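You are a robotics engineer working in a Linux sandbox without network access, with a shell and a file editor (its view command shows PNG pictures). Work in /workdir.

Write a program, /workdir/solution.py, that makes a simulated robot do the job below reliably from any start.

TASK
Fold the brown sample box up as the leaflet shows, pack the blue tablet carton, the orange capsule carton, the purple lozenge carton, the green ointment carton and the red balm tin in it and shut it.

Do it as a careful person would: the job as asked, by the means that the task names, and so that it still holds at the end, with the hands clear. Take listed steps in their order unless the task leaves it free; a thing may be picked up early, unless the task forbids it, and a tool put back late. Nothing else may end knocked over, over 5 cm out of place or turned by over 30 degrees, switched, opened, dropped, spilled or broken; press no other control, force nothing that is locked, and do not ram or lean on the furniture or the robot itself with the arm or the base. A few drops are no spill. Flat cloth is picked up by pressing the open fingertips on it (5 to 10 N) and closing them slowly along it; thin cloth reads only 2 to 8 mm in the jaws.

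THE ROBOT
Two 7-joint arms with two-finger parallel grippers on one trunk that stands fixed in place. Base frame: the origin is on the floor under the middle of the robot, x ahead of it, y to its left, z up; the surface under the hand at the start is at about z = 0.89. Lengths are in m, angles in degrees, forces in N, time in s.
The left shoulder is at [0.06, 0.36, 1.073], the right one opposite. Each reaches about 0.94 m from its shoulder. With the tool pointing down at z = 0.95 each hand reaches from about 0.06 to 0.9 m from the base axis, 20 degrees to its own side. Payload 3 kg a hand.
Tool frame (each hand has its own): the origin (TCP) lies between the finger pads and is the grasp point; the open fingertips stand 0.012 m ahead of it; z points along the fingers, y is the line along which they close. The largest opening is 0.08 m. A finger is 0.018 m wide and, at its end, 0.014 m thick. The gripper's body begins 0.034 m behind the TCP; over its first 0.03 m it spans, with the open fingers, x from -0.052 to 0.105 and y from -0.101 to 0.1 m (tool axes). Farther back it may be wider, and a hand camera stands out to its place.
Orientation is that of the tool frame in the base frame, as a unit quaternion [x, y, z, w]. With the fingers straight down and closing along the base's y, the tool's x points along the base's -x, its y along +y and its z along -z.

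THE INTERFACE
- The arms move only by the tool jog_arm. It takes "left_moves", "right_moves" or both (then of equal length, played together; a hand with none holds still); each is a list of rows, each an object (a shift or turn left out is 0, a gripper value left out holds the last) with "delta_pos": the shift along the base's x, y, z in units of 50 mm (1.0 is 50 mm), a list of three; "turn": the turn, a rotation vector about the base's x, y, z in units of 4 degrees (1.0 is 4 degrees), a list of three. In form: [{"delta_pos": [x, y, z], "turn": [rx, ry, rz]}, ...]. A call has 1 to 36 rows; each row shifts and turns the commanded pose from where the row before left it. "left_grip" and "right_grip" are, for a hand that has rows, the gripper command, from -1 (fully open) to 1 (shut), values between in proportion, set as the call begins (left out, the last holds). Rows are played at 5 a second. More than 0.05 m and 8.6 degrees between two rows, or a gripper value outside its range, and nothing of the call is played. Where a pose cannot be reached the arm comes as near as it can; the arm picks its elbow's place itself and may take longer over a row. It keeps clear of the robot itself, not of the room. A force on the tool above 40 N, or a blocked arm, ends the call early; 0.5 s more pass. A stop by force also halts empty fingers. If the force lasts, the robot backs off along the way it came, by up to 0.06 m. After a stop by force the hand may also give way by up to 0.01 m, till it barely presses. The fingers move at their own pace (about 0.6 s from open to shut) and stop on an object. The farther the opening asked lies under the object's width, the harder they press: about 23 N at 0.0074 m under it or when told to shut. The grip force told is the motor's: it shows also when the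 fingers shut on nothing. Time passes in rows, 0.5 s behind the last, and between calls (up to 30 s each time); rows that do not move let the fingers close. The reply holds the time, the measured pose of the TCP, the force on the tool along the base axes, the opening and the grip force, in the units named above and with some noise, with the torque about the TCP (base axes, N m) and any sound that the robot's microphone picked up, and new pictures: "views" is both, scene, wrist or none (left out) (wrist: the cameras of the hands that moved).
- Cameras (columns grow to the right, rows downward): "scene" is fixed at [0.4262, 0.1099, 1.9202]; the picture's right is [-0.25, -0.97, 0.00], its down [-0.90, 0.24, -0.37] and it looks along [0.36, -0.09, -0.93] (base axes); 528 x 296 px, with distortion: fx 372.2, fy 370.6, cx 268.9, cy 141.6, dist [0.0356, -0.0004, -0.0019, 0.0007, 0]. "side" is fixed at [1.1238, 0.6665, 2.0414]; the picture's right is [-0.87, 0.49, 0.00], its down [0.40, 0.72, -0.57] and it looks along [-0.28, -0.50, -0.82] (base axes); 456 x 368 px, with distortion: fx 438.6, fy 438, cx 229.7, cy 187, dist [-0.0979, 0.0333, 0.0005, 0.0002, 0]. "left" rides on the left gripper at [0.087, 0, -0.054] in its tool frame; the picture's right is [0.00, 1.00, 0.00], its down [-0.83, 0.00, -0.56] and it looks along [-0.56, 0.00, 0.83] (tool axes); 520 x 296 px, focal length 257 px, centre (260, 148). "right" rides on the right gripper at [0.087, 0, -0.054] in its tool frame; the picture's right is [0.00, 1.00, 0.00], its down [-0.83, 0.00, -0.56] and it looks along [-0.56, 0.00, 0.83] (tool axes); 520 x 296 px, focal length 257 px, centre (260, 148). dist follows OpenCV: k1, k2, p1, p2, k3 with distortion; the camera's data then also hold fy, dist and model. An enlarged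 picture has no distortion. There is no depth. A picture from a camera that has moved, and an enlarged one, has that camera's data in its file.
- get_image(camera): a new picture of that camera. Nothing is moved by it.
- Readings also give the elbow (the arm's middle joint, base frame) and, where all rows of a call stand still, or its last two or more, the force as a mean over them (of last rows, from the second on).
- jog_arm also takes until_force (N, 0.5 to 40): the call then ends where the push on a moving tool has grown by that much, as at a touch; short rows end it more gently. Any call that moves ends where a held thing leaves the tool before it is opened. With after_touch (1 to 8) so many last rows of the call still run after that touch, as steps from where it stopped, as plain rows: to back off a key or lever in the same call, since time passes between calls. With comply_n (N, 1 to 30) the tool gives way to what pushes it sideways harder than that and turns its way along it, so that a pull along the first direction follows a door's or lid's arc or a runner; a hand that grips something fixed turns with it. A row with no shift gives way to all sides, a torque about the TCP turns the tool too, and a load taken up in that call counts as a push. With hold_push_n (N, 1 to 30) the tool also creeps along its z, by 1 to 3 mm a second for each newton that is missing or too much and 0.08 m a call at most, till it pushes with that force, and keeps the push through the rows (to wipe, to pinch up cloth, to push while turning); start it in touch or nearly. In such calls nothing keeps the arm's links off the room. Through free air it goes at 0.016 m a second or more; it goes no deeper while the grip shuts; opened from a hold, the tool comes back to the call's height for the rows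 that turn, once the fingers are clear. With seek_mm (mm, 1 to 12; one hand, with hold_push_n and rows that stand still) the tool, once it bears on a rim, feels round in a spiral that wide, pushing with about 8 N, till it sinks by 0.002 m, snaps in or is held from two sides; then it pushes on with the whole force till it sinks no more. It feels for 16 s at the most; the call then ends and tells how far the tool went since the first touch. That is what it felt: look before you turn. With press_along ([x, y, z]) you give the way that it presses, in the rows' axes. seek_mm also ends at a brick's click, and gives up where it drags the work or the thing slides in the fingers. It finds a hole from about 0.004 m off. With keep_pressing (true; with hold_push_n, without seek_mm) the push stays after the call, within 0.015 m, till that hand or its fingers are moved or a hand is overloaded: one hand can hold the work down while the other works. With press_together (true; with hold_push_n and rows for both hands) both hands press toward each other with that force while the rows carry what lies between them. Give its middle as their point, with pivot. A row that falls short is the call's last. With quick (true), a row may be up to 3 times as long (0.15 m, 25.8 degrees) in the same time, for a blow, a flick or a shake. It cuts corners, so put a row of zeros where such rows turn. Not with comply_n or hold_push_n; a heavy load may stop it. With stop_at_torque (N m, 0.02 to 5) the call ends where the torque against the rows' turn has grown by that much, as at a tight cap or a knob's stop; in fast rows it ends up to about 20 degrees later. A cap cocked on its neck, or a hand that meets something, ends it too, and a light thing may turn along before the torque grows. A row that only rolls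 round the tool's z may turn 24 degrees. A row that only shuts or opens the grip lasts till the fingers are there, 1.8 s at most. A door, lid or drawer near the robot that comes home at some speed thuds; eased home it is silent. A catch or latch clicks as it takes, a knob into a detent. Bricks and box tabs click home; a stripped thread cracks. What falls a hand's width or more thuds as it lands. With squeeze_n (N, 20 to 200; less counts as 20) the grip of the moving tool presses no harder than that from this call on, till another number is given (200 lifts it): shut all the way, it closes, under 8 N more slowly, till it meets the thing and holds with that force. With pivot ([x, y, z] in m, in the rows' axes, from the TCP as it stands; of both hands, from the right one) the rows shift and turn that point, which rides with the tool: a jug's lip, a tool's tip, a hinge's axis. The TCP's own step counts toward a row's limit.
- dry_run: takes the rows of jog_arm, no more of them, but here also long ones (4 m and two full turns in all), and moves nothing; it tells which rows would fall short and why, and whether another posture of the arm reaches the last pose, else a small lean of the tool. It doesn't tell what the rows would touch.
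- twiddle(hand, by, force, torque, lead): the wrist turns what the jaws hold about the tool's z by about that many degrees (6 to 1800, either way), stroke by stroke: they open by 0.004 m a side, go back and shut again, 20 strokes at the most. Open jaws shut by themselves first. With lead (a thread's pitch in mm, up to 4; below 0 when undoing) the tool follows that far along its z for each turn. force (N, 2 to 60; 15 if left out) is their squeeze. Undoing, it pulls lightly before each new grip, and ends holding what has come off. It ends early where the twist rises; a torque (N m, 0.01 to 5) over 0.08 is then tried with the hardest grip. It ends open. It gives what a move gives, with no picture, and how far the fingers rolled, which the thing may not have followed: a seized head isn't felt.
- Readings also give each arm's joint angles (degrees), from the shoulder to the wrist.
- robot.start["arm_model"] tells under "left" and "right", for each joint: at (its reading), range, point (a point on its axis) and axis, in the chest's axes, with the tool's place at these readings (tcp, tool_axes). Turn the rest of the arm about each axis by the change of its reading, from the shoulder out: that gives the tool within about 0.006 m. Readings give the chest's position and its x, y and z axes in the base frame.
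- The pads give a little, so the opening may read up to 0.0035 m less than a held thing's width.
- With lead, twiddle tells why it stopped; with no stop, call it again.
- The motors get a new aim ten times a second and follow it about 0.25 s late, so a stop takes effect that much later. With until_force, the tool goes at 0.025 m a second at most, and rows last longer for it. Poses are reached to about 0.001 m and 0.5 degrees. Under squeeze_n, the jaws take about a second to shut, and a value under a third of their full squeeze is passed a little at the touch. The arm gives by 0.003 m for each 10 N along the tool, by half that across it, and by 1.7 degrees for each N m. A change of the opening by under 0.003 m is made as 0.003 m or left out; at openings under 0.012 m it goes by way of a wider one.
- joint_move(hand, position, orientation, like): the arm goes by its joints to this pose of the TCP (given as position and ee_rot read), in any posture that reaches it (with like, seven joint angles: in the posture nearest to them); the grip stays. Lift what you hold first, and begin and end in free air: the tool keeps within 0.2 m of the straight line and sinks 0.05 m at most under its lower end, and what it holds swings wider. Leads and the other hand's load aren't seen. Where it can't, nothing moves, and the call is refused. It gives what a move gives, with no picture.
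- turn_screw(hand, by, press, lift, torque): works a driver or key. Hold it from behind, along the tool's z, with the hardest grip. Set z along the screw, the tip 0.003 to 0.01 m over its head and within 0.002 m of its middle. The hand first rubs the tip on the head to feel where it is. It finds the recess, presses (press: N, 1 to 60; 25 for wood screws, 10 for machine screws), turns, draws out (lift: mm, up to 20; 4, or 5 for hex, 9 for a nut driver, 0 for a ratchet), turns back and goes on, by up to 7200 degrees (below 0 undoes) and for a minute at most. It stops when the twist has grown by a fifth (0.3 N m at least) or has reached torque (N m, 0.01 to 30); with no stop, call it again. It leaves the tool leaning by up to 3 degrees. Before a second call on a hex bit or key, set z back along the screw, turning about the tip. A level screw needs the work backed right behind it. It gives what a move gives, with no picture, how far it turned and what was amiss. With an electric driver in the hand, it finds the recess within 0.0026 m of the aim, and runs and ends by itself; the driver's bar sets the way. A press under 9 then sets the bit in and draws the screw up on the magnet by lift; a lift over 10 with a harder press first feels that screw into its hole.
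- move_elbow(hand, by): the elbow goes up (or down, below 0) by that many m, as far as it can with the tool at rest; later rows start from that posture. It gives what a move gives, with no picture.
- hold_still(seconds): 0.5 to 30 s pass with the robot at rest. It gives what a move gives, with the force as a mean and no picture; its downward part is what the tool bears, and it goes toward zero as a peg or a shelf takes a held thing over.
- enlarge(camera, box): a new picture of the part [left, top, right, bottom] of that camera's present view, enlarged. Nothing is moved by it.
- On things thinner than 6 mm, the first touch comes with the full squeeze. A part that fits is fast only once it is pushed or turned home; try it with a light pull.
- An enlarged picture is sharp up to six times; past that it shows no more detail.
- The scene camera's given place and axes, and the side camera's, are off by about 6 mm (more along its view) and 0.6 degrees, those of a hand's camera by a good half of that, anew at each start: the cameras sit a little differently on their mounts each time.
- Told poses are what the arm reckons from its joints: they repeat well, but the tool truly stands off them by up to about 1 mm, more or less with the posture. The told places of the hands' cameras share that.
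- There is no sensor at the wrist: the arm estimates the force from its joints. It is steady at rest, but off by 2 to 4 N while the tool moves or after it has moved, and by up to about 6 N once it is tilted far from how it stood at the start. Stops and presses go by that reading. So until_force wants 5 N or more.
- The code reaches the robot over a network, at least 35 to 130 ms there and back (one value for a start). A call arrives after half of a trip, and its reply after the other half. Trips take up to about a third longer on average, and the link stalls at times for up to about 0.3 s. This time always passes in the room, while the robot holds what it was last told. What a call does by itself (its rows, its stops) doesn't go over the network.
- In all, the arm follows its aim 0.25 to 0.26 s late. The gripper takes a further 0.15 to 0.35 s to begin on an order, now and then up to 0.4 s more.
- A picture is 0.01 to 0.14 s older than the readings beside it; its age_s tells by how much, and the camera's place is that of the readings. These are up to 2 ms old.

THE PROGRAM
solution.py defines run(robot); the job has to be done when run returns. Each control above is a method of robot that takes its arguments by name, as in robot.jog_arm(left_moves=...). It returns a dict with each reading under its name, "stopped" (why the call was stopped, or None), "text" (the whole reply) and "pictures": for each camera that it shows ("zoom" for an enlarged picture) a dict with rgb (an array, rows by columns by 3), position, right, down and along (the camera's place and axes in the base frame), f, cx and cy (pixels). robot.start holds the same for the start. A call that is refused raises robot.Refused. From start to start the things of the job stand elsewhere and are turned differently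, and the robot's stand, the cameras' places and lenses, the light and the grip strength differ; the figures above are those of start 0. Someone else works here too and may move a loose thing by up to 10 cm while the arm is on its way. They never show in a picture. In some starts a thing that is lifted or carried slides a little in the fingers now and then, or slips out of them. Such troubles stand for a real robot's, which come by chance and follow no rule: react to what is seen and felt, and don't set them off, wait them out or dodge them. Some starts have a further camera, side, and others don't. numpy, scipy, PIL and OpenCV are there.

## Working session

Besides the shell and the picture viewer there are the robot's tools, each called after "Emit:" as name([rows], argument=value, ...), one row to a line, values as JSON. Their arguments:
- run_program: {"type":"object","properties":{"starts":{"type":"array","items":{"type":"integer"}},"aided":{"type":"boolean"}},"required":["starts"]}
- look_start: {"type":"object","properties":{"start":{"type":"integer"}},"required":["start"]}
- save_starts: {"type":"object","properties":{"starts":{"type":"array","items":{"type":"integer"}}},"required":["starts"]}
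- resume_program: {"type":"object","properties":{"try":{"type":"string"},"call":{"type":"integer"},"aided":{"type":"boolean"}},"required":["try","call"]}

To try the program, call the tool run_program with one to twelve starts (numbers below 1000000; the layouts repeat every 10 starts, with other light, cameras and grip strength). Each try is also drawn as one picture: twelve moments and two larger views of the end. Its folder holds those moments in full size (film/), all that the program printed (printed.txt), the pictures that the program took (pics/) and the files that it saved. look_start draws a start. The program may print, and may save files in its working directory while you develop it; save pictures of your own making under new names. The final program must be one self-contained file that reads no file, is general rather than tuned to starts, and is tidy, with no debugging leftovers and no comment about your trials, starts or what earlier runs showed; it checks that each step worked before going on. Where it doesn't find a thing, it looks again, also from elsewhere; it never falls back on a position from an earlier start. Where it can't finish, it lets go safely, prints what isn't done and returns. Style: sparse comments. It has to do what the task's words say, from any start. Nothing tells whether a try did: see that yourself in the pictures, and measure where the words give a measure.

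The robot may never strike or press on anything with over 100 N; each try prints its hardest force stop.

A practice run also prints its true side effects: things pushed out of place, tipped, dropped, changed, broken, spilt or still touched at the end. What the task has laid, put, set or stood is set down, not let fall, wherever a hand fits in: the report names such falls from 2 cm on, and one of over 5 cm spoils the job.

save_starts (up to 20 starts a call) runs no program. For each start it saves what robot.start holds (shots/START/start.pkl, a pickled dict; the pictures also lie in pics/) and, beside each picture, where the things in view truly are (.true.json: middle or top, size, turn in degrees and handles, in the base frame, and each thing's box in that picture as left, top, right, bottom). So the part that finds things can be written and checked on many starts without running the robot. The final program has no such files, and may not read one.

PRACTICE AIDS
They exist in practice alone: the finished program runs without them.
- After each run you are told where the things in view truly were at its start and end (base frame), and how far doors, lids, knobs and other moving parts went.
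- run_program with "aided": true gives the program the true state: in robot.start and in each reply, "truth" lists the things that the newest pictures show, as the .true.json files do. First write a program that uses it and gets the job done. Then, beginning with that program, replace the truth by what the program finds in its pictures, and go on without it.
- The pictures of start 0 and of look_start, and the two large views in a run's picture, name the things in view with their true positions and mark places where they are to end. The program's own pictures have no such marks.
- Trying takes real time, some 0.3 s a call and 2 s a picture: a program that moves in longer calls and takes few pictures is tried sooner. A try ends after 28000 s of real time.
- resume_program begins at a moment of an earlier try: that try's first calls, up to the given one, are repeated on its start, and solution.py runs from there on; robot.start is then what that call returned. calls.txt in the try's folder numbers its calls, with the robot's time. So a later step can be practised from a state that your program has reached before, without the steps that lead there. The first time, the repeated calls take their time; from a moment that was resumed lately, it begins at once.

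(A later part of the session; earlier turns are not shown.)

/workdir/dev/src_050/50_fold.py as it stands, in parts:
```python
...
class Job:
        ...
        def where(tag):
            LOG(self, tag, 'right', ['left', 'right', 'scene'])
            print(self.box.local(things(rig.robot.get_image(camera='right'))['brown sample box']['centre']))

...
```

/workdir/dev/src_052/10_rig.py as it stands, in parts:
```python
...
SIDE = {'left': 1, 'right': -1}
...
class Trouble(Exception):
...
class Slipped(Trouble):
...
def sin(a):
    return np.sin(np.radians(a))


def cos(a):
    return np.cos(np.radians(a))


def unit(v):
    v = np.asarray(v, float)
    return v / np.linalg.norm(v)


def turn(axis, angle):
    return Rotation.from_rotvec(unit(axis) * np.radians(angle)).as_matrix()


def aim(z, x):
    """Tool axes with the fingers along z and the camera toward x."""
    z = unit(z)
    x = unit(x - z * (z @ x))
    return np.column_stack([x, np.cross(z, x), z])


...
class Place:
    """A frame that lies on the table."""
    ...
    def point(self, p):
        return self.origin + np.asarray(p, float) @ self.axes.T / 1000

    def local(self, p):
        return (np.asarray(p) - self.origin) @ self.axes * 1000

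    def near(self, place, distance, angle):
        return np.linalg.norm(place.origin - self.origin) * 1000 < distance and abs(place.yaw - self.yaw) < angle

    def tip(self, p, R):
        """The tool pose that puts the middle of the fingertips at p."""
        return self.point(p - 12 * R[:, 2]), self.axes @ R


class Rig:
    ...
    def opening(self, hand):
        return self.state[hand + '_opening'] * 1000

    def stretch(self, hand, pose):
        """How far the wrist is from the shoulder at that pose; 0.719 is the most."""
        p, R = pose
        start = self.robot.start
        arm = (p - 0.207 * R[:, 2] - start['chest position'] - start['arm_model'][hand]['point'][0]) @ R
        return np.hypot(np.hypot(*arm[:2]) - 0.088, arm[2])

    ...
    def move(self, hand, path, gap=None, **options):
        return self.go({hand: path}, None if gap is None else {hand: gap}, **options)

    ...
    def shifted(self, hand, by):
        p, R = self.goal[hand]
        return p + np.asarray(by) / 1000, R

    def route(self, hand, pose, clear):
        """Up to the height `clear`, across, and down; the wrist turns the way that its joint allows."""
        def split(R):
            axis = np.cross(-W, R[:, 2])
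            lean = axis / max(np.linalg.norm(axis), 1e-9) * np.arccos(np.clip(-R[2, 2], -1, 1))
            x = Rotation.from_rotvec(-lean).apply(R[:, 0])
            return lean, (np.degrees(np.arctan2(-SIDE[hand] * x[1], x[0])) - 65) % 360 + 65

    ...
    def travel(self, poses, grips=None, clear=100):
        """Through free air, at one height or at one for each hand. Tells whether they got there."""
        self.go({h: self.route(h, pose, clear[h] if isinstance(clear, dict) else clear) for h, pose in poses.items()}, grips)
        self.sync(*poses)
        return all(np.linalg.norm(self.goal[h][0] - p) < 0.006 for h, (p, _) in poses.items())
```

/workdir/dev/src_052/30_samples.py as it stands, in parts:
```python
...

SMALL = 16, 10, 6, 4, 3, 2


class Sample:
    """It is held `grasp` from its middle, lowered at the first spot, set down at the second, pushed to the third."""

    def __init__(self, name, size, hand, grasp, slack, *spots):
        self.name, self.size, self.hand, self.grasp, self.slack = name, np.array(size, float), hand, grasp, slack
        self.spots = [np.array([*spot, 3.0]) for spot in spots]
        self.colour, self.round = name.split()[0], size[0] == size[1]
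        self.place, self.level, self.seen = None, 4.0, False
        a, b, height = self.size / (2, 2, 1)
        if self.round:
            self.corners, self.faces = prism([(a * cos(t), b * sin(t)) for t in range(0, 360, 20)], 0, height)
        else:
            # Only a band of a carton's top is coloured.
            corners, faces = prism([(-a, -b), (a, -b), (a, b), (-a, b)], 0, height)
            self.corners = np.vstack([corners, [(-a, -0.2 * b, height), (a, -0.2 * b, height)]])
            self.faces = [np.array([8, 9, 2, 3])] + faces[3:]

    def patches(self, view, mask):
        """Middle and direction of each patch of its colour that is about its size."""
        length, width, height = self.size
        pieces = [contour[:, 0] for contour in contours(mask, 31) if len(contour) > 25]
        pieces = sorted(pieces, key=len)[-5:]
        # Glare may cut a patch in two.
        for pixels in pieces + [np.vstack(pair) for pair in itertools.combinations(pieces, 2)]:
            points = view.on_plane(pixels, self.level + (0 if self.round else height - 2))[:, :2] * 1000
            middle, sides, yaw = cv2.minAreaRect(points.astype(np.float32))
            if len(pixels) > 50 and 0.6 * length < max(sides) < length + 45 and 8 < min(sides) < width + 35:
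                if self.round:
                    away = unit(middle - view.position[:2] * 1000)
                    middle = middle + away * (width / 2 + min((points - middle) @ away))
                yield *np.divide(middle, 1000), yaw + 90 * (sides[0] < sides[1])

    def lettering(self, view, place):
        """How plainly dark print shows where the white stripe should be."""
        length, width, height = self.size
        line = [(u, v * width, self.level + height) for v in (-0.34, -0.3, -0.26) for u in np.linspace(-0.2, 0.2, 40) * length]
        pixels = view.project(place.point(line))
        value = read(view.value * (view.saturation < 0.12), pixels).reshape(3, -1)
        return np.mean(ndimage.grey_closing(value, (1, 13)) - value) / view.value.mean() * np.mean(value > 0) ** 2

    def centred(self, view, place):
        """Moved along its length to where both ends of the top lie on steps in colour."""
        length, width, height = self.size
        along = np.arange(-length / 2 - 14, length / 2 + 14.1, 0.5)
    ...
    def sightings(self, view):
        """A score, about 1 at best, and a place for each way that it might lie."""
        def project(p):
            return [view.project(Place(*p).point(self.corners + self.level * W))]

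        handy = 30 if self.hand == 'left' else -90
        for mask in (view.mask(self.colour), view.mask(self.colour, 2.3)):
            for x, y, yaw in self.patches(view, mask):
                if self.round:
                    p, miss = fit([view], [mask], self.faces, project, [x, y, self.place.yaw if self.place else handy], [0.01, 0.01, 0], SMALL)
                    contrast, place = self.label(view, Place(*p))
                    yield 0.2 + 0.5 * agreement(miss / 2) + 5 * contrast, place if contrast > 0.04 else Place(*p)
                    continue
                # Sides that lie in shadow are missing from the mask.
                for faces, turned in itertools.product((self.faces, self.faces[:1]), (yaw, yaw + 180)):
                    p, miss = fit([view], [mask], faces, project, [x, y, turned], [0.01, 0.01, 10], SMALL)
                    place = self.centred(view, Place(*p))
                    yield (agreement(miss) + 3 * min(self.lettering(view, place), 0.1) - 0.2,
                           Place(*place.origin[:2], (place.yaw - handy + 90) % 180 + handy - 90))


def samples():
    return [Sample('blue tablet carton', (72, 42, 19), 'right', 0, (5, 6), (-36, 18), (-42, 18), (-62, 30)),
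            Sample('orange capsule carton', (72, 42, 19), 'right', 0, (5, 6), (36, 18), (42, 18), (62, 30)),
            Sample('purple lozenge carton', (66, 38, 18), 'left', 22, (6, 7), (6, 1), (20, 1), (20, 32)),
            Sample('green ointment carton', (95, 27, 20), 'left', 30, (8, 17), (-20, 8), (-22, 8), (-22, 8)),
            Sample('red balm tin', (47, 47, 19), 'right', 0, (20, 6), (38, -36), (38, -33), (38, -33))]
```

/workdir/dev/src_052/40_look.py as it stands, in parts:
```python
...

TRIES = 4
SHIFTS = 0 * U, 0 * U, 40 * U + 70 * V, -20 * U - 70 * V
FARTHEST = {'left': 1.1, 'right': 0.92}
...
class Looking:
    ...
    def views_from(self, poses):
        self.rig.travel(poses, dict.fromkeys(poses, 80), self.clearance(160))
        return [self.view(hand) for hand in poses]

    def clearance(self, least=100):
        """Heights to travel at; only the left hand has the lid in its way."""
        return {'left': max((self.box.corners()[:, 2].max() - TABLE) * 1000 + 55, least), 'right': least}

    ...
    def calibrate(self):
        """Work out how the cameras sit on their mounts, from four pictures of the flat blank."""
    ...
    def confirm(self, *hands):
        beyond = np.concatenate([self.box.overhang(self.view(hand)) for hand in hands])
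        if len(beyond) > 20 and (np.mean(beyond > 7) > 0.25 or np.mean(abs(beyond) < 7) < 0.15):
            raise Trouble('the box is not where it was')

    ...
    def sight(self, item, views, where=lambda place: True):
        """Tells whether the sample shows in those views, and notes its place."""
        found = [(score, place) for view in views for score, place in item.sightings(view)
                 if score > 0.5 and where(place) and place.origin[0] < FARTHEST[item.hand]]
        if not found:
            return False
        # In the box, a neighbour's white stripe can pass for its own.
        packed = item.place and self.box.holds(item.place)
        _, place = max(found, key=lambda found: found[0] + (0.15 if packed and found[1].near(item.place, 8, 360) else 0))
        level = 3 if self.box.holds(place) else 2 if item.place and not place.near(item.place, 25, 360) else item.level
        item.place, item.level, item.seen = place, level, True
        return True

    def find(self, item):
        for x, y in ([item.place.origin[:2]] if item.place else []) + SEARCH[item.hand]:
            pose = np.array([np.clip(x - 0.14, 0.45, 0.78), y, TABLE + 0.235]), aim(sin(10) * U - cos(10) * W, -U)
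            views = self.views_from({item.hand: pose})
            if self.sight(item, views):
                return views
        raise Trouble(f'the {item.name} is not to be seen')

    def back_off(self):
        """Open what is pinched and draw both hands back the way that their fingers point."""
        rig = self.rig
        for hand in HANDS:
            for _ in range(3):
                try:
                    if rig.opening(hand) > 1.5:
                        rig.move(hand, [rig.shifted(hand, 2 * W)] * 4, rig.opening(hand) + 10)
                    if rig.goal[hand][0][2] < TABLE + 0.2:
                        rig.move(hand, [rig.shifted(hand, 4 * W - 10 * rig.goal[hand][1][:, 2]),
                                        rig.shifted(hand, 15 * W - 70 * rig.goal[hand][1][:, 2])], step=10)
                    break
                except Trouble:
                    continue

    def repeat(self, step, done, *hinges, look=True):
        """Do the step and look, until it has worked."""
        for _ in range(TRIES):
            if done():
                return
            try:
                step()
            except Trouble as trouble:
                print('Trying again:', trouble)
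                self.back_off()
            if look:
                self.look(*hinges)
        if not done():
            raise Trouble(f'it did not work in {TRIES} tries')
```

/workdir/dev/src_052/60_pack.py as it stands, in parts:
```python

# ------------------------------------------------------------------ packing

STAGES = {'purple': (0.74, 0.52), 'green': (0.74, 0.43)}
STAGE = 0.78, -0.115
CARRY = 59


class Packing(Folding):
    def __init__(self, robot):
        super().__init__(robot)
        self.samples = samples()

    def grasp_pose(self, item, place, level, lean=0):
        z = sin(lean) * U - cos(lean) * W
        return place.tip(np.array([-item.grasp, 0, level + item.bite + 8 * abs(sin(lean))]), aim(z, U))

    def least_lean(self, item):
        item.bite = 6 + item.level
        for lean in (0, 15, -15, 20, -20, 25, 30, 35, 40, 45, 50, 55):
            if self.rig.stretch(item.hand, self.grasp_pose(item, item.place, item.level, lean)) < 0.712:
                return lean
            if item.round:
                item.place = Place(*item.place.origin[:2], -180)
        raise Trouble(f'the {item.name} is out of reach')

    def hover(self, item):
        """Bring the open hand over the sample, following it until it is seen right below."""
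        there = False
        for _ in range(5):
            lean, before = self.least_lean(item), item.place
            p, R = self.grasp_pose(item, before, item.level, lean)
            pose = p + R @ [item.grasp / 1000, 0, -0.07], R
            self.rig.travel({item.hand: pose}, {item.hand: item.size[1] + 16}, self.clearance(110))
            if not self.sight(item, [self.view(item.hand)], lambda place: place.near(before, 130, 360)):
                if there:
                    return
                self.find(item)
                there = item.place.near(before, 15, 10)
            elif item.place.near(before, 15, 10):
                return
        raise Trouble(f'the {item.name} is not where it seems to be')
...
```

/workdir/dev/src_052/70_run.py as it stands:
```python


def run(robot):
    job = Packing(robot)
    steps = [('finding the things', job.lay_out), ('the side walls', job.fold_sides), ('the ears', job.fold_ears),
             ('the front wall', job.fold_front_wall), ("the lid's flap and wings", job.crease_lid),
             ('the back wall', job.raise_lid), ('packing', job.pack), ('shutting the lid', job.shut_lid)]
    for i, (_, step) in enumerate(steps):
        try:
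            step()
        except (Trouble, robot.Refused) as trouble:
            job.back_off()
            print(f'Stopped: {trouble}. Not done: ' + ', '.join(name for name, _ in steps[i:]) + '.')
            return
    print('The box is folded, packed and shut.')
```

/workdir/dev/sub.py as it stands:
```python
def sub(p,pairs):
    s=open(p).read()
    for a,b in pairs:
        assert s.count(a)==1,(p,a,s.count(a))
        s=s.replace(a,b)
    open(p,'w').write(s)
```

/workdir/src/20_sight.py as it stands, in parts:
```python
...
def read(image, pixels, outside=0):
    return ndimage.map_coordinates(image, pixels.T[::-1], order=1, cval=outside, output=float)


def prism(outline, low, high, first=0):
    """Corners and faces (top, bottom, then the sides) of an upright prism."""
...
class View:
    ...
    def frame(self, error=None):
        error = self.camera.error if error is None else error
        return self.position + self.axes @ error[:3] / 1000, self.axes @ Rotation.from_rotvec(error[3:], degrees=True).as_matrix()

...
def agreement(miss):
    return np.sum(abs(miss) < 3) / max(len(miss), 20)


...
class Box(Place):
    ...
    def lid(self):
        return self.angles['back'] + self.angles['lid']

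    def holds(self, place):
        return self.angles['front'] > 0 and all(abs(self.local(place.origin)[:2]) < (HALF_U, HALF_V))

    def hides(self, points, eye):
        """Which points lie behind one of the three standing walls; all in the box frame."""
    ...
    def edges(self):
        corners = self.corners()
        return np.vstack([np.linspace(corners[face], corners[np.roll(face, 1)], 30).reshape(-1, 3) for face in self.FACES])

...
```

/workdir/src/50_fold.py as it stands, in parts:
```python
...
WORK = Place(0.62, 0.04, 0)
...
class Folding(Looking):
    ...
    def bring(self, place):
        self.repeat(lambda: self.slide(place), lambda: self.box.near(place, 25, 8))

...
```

```bash
cd /workdir; python3 - <<'E'
import sys; sys.path.insert(0,'dev')
from sub import sub
s=open('src/30_samples.py').read()
a=s.index("class Sample:"); b=s.index("    def patches(self")
s=s[:a]+'''class Sample:
    """It is lowered into the box at the first spot, set down at the second and pushed to the third."""

    def __init__(self, name, size, hand, slack, *spots):
        self.name, self.size, self.hand, self.slack = name, np.array(size, float), hand, slack
        self.spots = [np.array([*spot, 3.0]) for spot in spots]
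        self.colour, self.round = name.split()[0], size[0] == size[1]
        self.heading = 0 if hand == 'left' else -90
        self.seen = self.upset = False
        self.lay(None, 4)
        a, b, height = self.size / (2, 2, 1)
        if self.round:
            self.corners, self.faces = prism([(a * cos(t), b * sin(t)) for t in range(0, 360, 20)], 0, height)
        else:
            # Only a band of a carton's top is coloured.
            corners, faces = prism([(-a, -b), (a, -b), (a, b), (-a, b)], 0, height)
            self.corners = np.vstack([corners, [(-a, -0.2 * b, height), (a, -0.2 * b, height)]])
            self.faces = [np.array([8, 9, 2, 3])] + faces[3:]
        self.skin, self.normals = skin(self.size)

    def lay(self, place, level, pitch=0, on_side=False):
        self.place, self.level, self.pitch = place, level, pitch
        self.lying = self.size[[0, 2, 1]] if on_side else self.size

    def handy(self, x, y, yaw):
        """Of its two ends, the one that suits its hand's wrist."""
        middle = 30 if self.hand == 'left' else -90
        return Place(x, y, (yaw - middle + 90) % 180 + middle - 90)

    def tall(self):
        return self.lying[0] * abs(sin(self.pitch)) + self.lying[2] * cos(self.pitch)

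    def points(self):
        return self.place.point(self.skin * self.lying / self.size @ turn(V, self.pitch) + (self.level + self.tall() / 2) * W)

'''+s[b:]
s=s.replace('''SMALL = 16, 10, 6, 4, 3, 2
''','''SMALL = 16, 10, 6, 4, 3, 2


def skin(size):
    """Points spread over a carton or a tin, and their normals."""
    points, normals = [], []
    for axis, sign in itertools.product(range(3), (-1, 1)):
        lines = [[sign * s / 2] if i == axis else ((np.arange(s // 5) + 0.5) / (s // 5) - 0.5) * s for i, s in enumerate(size)]
        points += itertools.product(*lines)
        normals += [sign * np.eye(3)[axis]] * (len(points) - len(normals))
    points, normals = np.array(points), np.array(normals)
    if size[0] != size[1]:
        return points, normals
    rim = normals[:, 2] == 0
    normals[rim] = [unit(p * (1, 1, 0)) for p in points[rim]]
    points[rim, :2] = normals[rim, :2] * size[0] / 2
    keep = np.hypot(*points.T[:2]) < size[0] / 2 + 0.1
    return points[keep], normals[keep]
''')
s=s.replace('''        handy = 30 if self.hand == 'left' else -90
''','')
s=s.replace("[x, y, self.place.yaw if self.place else handy]","[x, y, self.heading]")
s=s.replace('''                    yield (agreement(miss) + 3 * min(self.lettering(view, place), 0.1) - 0.2,
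                           Place(*place.origin[:2], (place.yaw - handy + 90) % 180 + handy - 90))
''','''                    yield agreement(miss) + 3 * min(self.lettering(view, place), 0.1) - 0.2, self.handy(*place.origin[:2], place.yaw)
''')
a=s.index("def samples():")
s=s[:a].rstrip()+'''

    def posed(self, views, box):
        """The middle and the axes, tilted or not, that best explain its colour in the views; in the box frame."""
        masks = [cv2.GaussianBlur((2.0 * view.mask(self.colour) - 1) * view.valid, (0, 0), 2) for view in views]
        coloured = np.where(self.round | (abs(self.normals[:, 0]) + (self.normals[:, 2] < 0) > 0), 1,
                            np.where(self.normals[:, 2] > 0, self.skin[:, 1] > -0.1 * self.size[1], 0.2))

        def seen(view, mask, points):
            hidden = box.hides(points, box.local(view.frame()[0]))
            return read(mask, view.project(box.point(points).reshape(-1, 3))).reshape(hidden.shape) * ~hidden

        def scores(middles, axes):
            points = middles[:, None] + self.skin @ axes.transpose(0, 2, 1)
            total = 0
            for view, mask in zip(views, masks):
                rays = box.local(view.frame()[0]) - middles
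                area = np.maximum((rays[:, None] @ axes)[:, 0] @ self.normals.T, 0) / np.linalg.norm(rays, axis=1)[:, None] ** 3
                total = total + (area * coloured * seen(view, mask, points)).sum(1) * rays[:, 2] ** 2 / len(views)
            return total * 25 / self.size[0] / self.size[1] - 0.03 * np.maximum(-points[..., 2].min(1), 0)

        grid = box.local(self.place.origin) + np.mgrid[-120:121:4, -120:121:4, 8:60:4].transpose(1, 2, 3, 0)
        votes = ndimage.uniform_filter(sum(seen(view, mask, grid) for view, mask in zip(views, masks)), (7, 7, 3))
        starts = itertools.product((0, 45, 90, 135, 180, 225, 270, 315), (-45, 0, 45), (0, 90, 180, 270))
        axes = Rotation.from_euler('ZYX', list(starts), degrees=True).as_matrix()
        middles = np.tile(grid.reshape(-1, 3)[votes.argmax()], (len(axes), 1))
        random = np.random.default_rng(0)
        for spread, keep in zip(np.geomspace(8, 0.4, 28), np.geomspace(len(axes), 4, 28).astype(int)):
            steps = random.normal(0, spread, (len(axes), 24, 6)) * (np.arange(24) > 0)[:, None]
            middles = (middles[:, None] + steps[..., :3]).reshape(-1, 3)
            axes = Rotation.from_rotvec(2 * steps[..., 3:].reshape(-1, 3), degrees=True).as_matrix() @ np.repeat(axes, 24, 0)
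            score = scores(middles, axes)
            best = score.reshape(-1, 24).argmax(1) + np.arange(0, len(score), 24)
            best = best[np.argsort(-score[best])[:keep]]
            middles, axes = middles[best], axes[best]
        return score[best[0]], middles[0], axes[0]

    def settle(self, box, middle, axes):
        """Note that pose as a heading and a pitch about whichever of its axes lies most level."""
        if self.round:
            across = unit(np.cross(W, axes[:, 2]) + 1e-6 * U)
            along, on_side = np.cross(across, axes[:, 2]), False
        else:
            on_side = abs(axes[2, 1]) > abs(axes[2, 2]) + 0.2
            along, across = axes[:, 0], axes[:, 2 if on_side else 1]
        place = self.handy(*box.point(middle)[:2], box.yaw + np.degrees(np.arctan2(-across[0], across[1])))
        pitch = np.degrees(np.arctan(along[2] / (along @ box.axes.T @ place.axes[:, 0])))
        self.lay(place, 0, pitch * (abs(pitch) > 9), on_side)
        level = middle[2] - self.tall() / 2
        self.level = level if level > 9 else 3 if box.holds(place) else np.clip(level, 0, 4)
        self.upset = axes[2, 2] < cos(14) or level > 9


class Grip:
    """A way to hold a sample: the hand's heading and lean, and where its fingertips are."""

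    def __init__(self, item, lean, turned, part, play):
        length, width, _ = item.lying
        self.place, self.lean = item.handy(*item.place.origin[:2], item.place.yaw + turned), lean
        self.width = length if turned else width
        self.gap = min(self.width + play, 80)
        self.offset = part * length * cos(item.pitch)
        self.bite = max(item.tall() / 2 - part * length * sin(item.pitch) - 1.5 + min(item.level, 4) / 2, item.tall() - 40)
        self.plain = not (lean or part or item.pitch or turned and not item.round)

    def pose(self, place, level, lean=0):
        tips = np.array([-self.offset, 0, level + self.bite + 8 * abs(sin(lean))])
        return place.tip(tips, aim(sin(lean) * U - cos(lean) * W, U))

    def hits(self, level, points):
        """How many of those points the fingers, the hand's body or its camera would meet."""
        p, R = self.pose(self.place, level, self.lean)
        x, y, z = ((points - p) @ R * 1000).T
        fingers = (abs(x) < 11) & (abs(y) < self.gap / 2 + 15) & (z < 13)
        body = ((abs(x) < 34) & (abs(y) < 102) | (abs(x - 60) < 47) & (abs(y) < 25)) & (z < -33)
        return np.count_nonzero(fingers | body)


def samples():
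    return [Sample('blue tablet carton', (72, 42, 19), 'right', (5, 6), (-36, 18), (-42, 18), (-62, 30)),
            Sample('orange capsule carton', (72, 42, 19), 'right', (5, 6), (8, 18), (3, 18), (-17, 30)),
            Sample('purple lozenge carton', (66, 38, 18), 'left', (8, 8), (46, -10), (46, 6), (46, 45)),
            Sample('green ointment carton', (95, 27, 20), 'left', (8, 7), (22, -28), (22, -28), (-28, -37)),
            Sample('red balm tin', (47, 47, 19), 'right', (12, 16), (49, -6), (49, -6), (49, -6))]
'''
open('src/30_samples.py','w').write(s)

sub('src/40_look.py',[("""        item.place, item.level, item.seen = place, level, True
        return True
""","""        item.lay(place, level)
        item.seen, item.upset = True, False
        return True
"""),
("""    def back_off(self):""","""    def inspect(self, item):
        \"\"\"Look at a sample from three sides, since it may lie tilted or turned over.\"\"\"
        for _ in range(3):
            before, views = item.place, []
            over = Place(np.clip(before.origin[0], 0.5, 0.78), before.origin[1], 0)
            for yaw in (0, 120, 240):
                views += self.views_from({item.hand: over.tip(140 * W, aim(-W, turn(W, yaw * SIDE[item.hand]) @ U))})
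            score, *pose = item.posed(views, self.box)
            if score < 0.2:
                self.find(item)
                continue
            item.settle(self.box, *pose)
            if item.place.near(before, 70, 360):
                item.seen = True
                return
        raise Trouble(f'the {item.name} is not where it seems to be')

    def back_off(self):"""),
("""    def repeat(self, step, done, *hinges, look=True):
        \"\"\"Do the step and look, until it has worked.\"\"\"
        for _ in range(TRIES):""","""    def repeat(self, step, done, *hinges, look=True, tries=4):
        \"\"\"Do the step and look, until it has worked.\"\"\"
        for _ in range(tries):"""),
("in {TRIES} tries","in {tries} tries"),("TRIES = 4\n","")])

open('src/60_pack.py','w').write('''

# ------------------------------------------------------------------ packing

STAGES = {'purple': (0.8, 0.54), 'green': (0.69, 0.44)}
STAGE = 0.78, -0.115
LEANS = 0, 15, -15, 20, -20, 25, 30, 35, 40, 45, 50, 55
CARRY = 59


class Packing(Folding):
    def __init__(self, robot):
        super().__init__(robot)
        self.samples = samples()

    def grip_for(self, item):
        """The plainest grip that the arm reaches and the hand has room for."""
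        ways = [(0, 0), (90, 0), (45, 0), (135, 0)] if item.round else [(0, 0), (0, 0.33), (0, -0.33), (90, 0)]
        grips = [Grip(item, lean, turned, part, play) for lean in LEANS for turned, part in ways for play in (16, 9)
                 if not (turned and (item.pitch or item.lying[0] > 74))]
        grips = [grip for grip in grips if self.rig.stretch(item.hand, grip.pose(grip.place, item.level, grip.lean)) < 0.712]
        if not grips:
            raise Trouble(f'the {item.name} is out of reach')
        things = np.vstack([self.box.edges()] + [each.points() for each in self.samples if each.place and each is not item])
        return min(grips, key=lambda grip: grip.hits(item.level, things) + (abs(grip.lean) - abs(grips[0].lean)) / 10)

    def hover(self, item):
        """Bring the open hand over the sample, following it until it is seen right below."""
        there = False
        for _ in range(5):
            grip, before = self.grip_for(item), item.place
            p, R = grip.pose(grip.place, item.level, grip.lean)
            self.rig.travel({item.hand: (p + R @ [grip.offset / 1000, 0, -0.07], R)}, {item.hand: grip.gap}, self.clearance(110))
            if not self.sight(item, [self.view(item.hand)], lambda place: place.near(before, 130, 360)):
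                if there:
                    return
                self.find(item)
                there = item.place.near(before, 15, 10)
            elif item.place.near(before, 15, 10):
                return
        raise Trouble(f'the {item.name} is not where it seems to be')

    def locate(self, item):
        if item.upset:
            self.inspect(item)
        if not item.upset:
            item.upset = True
            self.hover(item)

    def take(self, item, grip):
        rig, hand = self.rig, item.hand
        item.seen, item.upset = False, True
        p, R = grip.pose(grip.place, item.level, grip.lean)
        rig.travel({hand: (p - 0.07 * R[:, 2], R)}, {hand: grip.gap}, clear=0)
        rig.move(hand, [(p - 0.025 * R[:, 2], R)], step=20)
        rig.move(hand, [(p, R)], step=5, until_force=8)
        if rig.pose(hand)[0][2] > p[2] + 0.005 or not -4 < rig.grip(hand, 0, 25) - grip.width < 2.5:
            raise Trouble(f'the {item.name} is not between the fingers')
        rig.move(hand, [rig.shifted(hand, 25 * W - 15 * sin(grip.lean) * grip.place.axes[:, 0])], step=10, holding=True)

    def way(self, item, start, end):
        """The places to pass: square over a wall, and for the left hand round the far side of the lid."""
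        def rank(place):
            return -999 if self.box.holds(place) else SIDE[item.hand] * self.box.local(place.origin)[1]

        u, v, _ = item.spots[0]
        stops = [(175, 300), (175, 70), (148, v)] if item.hand == 'left' else [(u, -125)]
        stops = [Place(*self.box.point([*stop, 0])[:2], self.box.yaw + item.heading) for stop in stops]
        low, high = sorted((rank(start), rank(end)))
        return sorted((stop for stop in stops if low < rank(stop) < high and self.box.lid()),
                      key=rank, reverse=bool(rank(start) > rank(end))) + [end]

    def carry(self, item, grip, start, end, lean=0):
        rig, level = self.rig, CARRY if self.box.lid() else 25
        for place in self.way(item, start, end):
            try:
                rig.move(item.hand, rig.route(item.hand, grip.pose(place, level, lean), level + grip.bite + 12), step=25, holding=True)
            finally:
                p, R = rig.pose(item.hand)
                item.place = Place(*(p + grip.offset * R[:, 0] / 1000)[:2], place.yaw)
            if rig.opening(item.hand) < grip.width - 6:
                raise Slipped(f'the {item.name} slipped out')

    def set_down(self, item, grip, place, level, lean=0):
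        rig, hand = self.rig, item.hand
        rig.move(hand, [grip.pose(place, level + 12, lean)], step=10, holding=True)
        rig.move(hand, [grip.pose(place, level - 2 + min(4 - grip.bite, -4), lean)], step=2, until_force=5, holding=True)
        rig.grip(hand, grip.width + 5)
        item.place, item.level = place, level
        rig.move(hand, [rig.shifted(hand, 45 * W)], step=10)

    def stage(self, item):
        return Place(*STAGES.get(item.colour, STAGE), item.heading)

    def bring_near(self, item, grip):
        """What lies tilted, hemmed in or far away is first laid where an upright hand can take it."""
        upset, stage = item.upset, self.stage(item)
        lean = np.clip(grip.lean - (item.pitch + 110) % 180 + 110, -20, max(grip.lean, 40))
        if grip.lean < 0:
            stage = Place(*stage.origin[:2], grip.place.yaw)
        self.take(item, grip)
        self.carry(item, grip, grip.place, stage, lean)
        self.set_down(item, grip, stage, 0, lean)
        item.lay(item.handy(*stage.origin[:2], stage.yaw + item.place.yaw - stage.yaw), 0)
        item.upset = upset

    def fetch(self, item):
        self.locate(item)
        self.bring_near(item, self.grip_for(item))

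    def lay_out(self):
        """Find the samples, and fetch those that the raised lid would put out of reach."""
        self.calibrate()
        views = []
        for item in sorted(self.samples, key=lambda item: item.hand, reverse=True):
            if not self.sight(item, views, lambda place: place.origin[1] * SIDE[item.hand] > 0):
                views = self.find(item)
        for item in self.samples:
            if item.hand == 'left':
                self.repeat(lambda: self.fetch(item), lambda: not item.upset and item.place.near(self.stage(item), 30, 360),
                            look=False, tries=6)
        self.look()

    def put_in(self, item, grip):
        rig, hand, box = self.rig, item.hand, self.box
        upset, stage = item.upset, self.stage(item)
        lowered, laid = (Place(*box.point(spot)[:2], box.yaw + item.heading) for spot in item.spots[:2])
        self.take(item, grip)
        self.carry(item, grip, grip.place, lowered)
        try:
            self.confirm(hand)
            touched = rig.move(hand, [grip.pose(place, 8) for place in (lowered, laid)], step=5, until_force=7, holding=True)
            if touched and rig.pose(hand)[0][2] > grip.pose(laid, 14)[0][2]:
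                raise Trouble(f'something is in the way of the {item.name}')
        except Slipped:
            raise
        except Trouble:
            self.carry(item, grip, lowered, stage)
            self.set_down(item, grip, stage, 0)
            raise
        self.set_down(item, grip, laid, 3)
        item.upset = upset

    def push(self, item, start, end):
        rig, hand, box = self.rig, item.hand, self.box
        way, R = unit(end - start), aim(-W, turn(W, item.heading) @ U)
        reach = (item.lying[0] / 2 + 9) * abs(way @ R[:, 0]) + (item.lying[1] / 2 + 12) * abs(way @ R[:, 1])
        behind = start - (reach + 6) * way
        item.place, item.seen = Place(*box.point(end)[:2], item.place.yaw), False
        rig.travel({hand: box.tip(behind + 50 * W, R)}, {hand: 0}, clear=0)
        rig.move(hand, [box.tip(behind + 22 * W, R)], step=10)
        rig.move(hand, [box.tip(behind + 6 * W, R), box.tip(end - reach * way + 6 * W, R),
                        box.tip(end - (reach + 5) * way + 6 * W, R)], step=4, until_force=7)
        rig.move(hand, [rig.shifted(hand, 45 * W)], step=15)

    def lies(self, item, low, high):
        """Whether it lies flat and square in the box with its middle between those spots."""
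        p = self.box.local(item.place.origin)[:2]
        square = item.round or abs((item.place.yaw - self.box.yaw - item.heading + 90) % 180 - 90) < 12
        return (square and not item.pitch and item.level < 9
                and all(p > np.minimum(low, high)[:2] - item.slack) and all(p < np.maximum(low, high)[:2] + item.slack))

    def in_place(self, item):
        return self.lies(item, item.spots[2], item.spots[2])

    def clear_of_lid(self, item):
        u, v, w = self.box.local(item.points()).T
        return max(abs(u)) < 89 and -61 < min(v) and max(v) < 73 and max(w) < 47

    def stow(self, item, good):
        _, laid, end = item.spots
        self.locate(item)
        if good(item):
            return
        if not self.lies(item, laid, end):
            if not self.grip_for(item).plain:
                self.bring_near(item, self.grip_for(item))
                self.locate(item)
            if not self.grip_for(item).plain:
                return
            self.put_in(item, self.grip_for(item))
            self.locate(item)
        for axis in (V, U):
            start = self.box.local(item.place.origin) + 3 * W
            if self.lies(item, laid, end) and (end - start) @ axis * np.sign((end - laid) @ axis) > 2.5:
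                self.push(item, start, start + axis * (end - start))
        self.rig.move(item.hand, [self.rig.shifted(item.hand, 50 * W)], step=20)

    def stowed(self, item, good):
        return (item.seen or not item.upset and self.sight(item, self.views[1:], self.box.holds)) and good(item)

    def pack(self):
        """Each in turn, and then all once more to see that the lid will clear them."""
        for good, item in itertools.product((self.in_place, self.clear_of_lid), self.samples):
            self.bring(WORK)
            item.seen = False
            try:
                self.repeat(lambda: self.stow(item, good), lambda: self.stowed(item, good), tries=7)
            except Trouble:
                if not (item.seen and self.box.holds(item.place)):
                    raise Trouble(f'the {item.name} is not in the box')
''')
sub('src/70_run.py',[("""('the front wall', job.fold_front_wall), ("the lid's flap and wings", job.crease_lid),
             ('the back wall', job.raise_lid), ('packing'""","""('the front wall', job.fold_front_wall), ('the back wall', job.fold_back_wall),
             ("the lid's flap and wings", job.fold_lid), ('packing'""")])
E
```

```text
(no output)
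```

```bash
cd /workdir && ls && ls src dev && wc -l src/*.py && cat dev/b.sh
```

```text
dev
pics
runs
shots
solution.py
src
start0
view
dev:
50_fold_035.py
b.sh
e1.py
e2.py
e3.py
e4.py
e5.py
e6.py
e7.py
e8.py
kin.py
lg.sh
lib.py
looks.py
m2.py
mk.sh
mock.py
mont.py
ortho.py
pn.py
posture.py
pr.sh
pv.py
r1.py
r2.py
r3.py
r4.py
r5.py
reach.py
sheet.py
src_050
src_051
src_052
sub.py
t1.py
t2.py
t3.py
t4.py
t5.py
t6.py
t7.py

src:
10_rig.py
20_sight.py
30_samples.py
40_look.py
50_fold.py
60_pack.py
70_run.py
aid.py
  197 src/10_rig.py
  270 src/20_sight.py
  207 src/30_samples.py
  156 src/40_look.py
  403 src/50_fold.py
  201 src/60_pack.py
   15 src/70_run.py
   77 src/aid.py
 1526 total
#!/bin/bash
# dev build: src/[0-9]*.py + aid + run file
cd /workdir; cat src/[0-9]*.py src/aid.py dev/$1 > solution.py; python3 -c "import ast;ast.parse(open('solution.py').read())"
```

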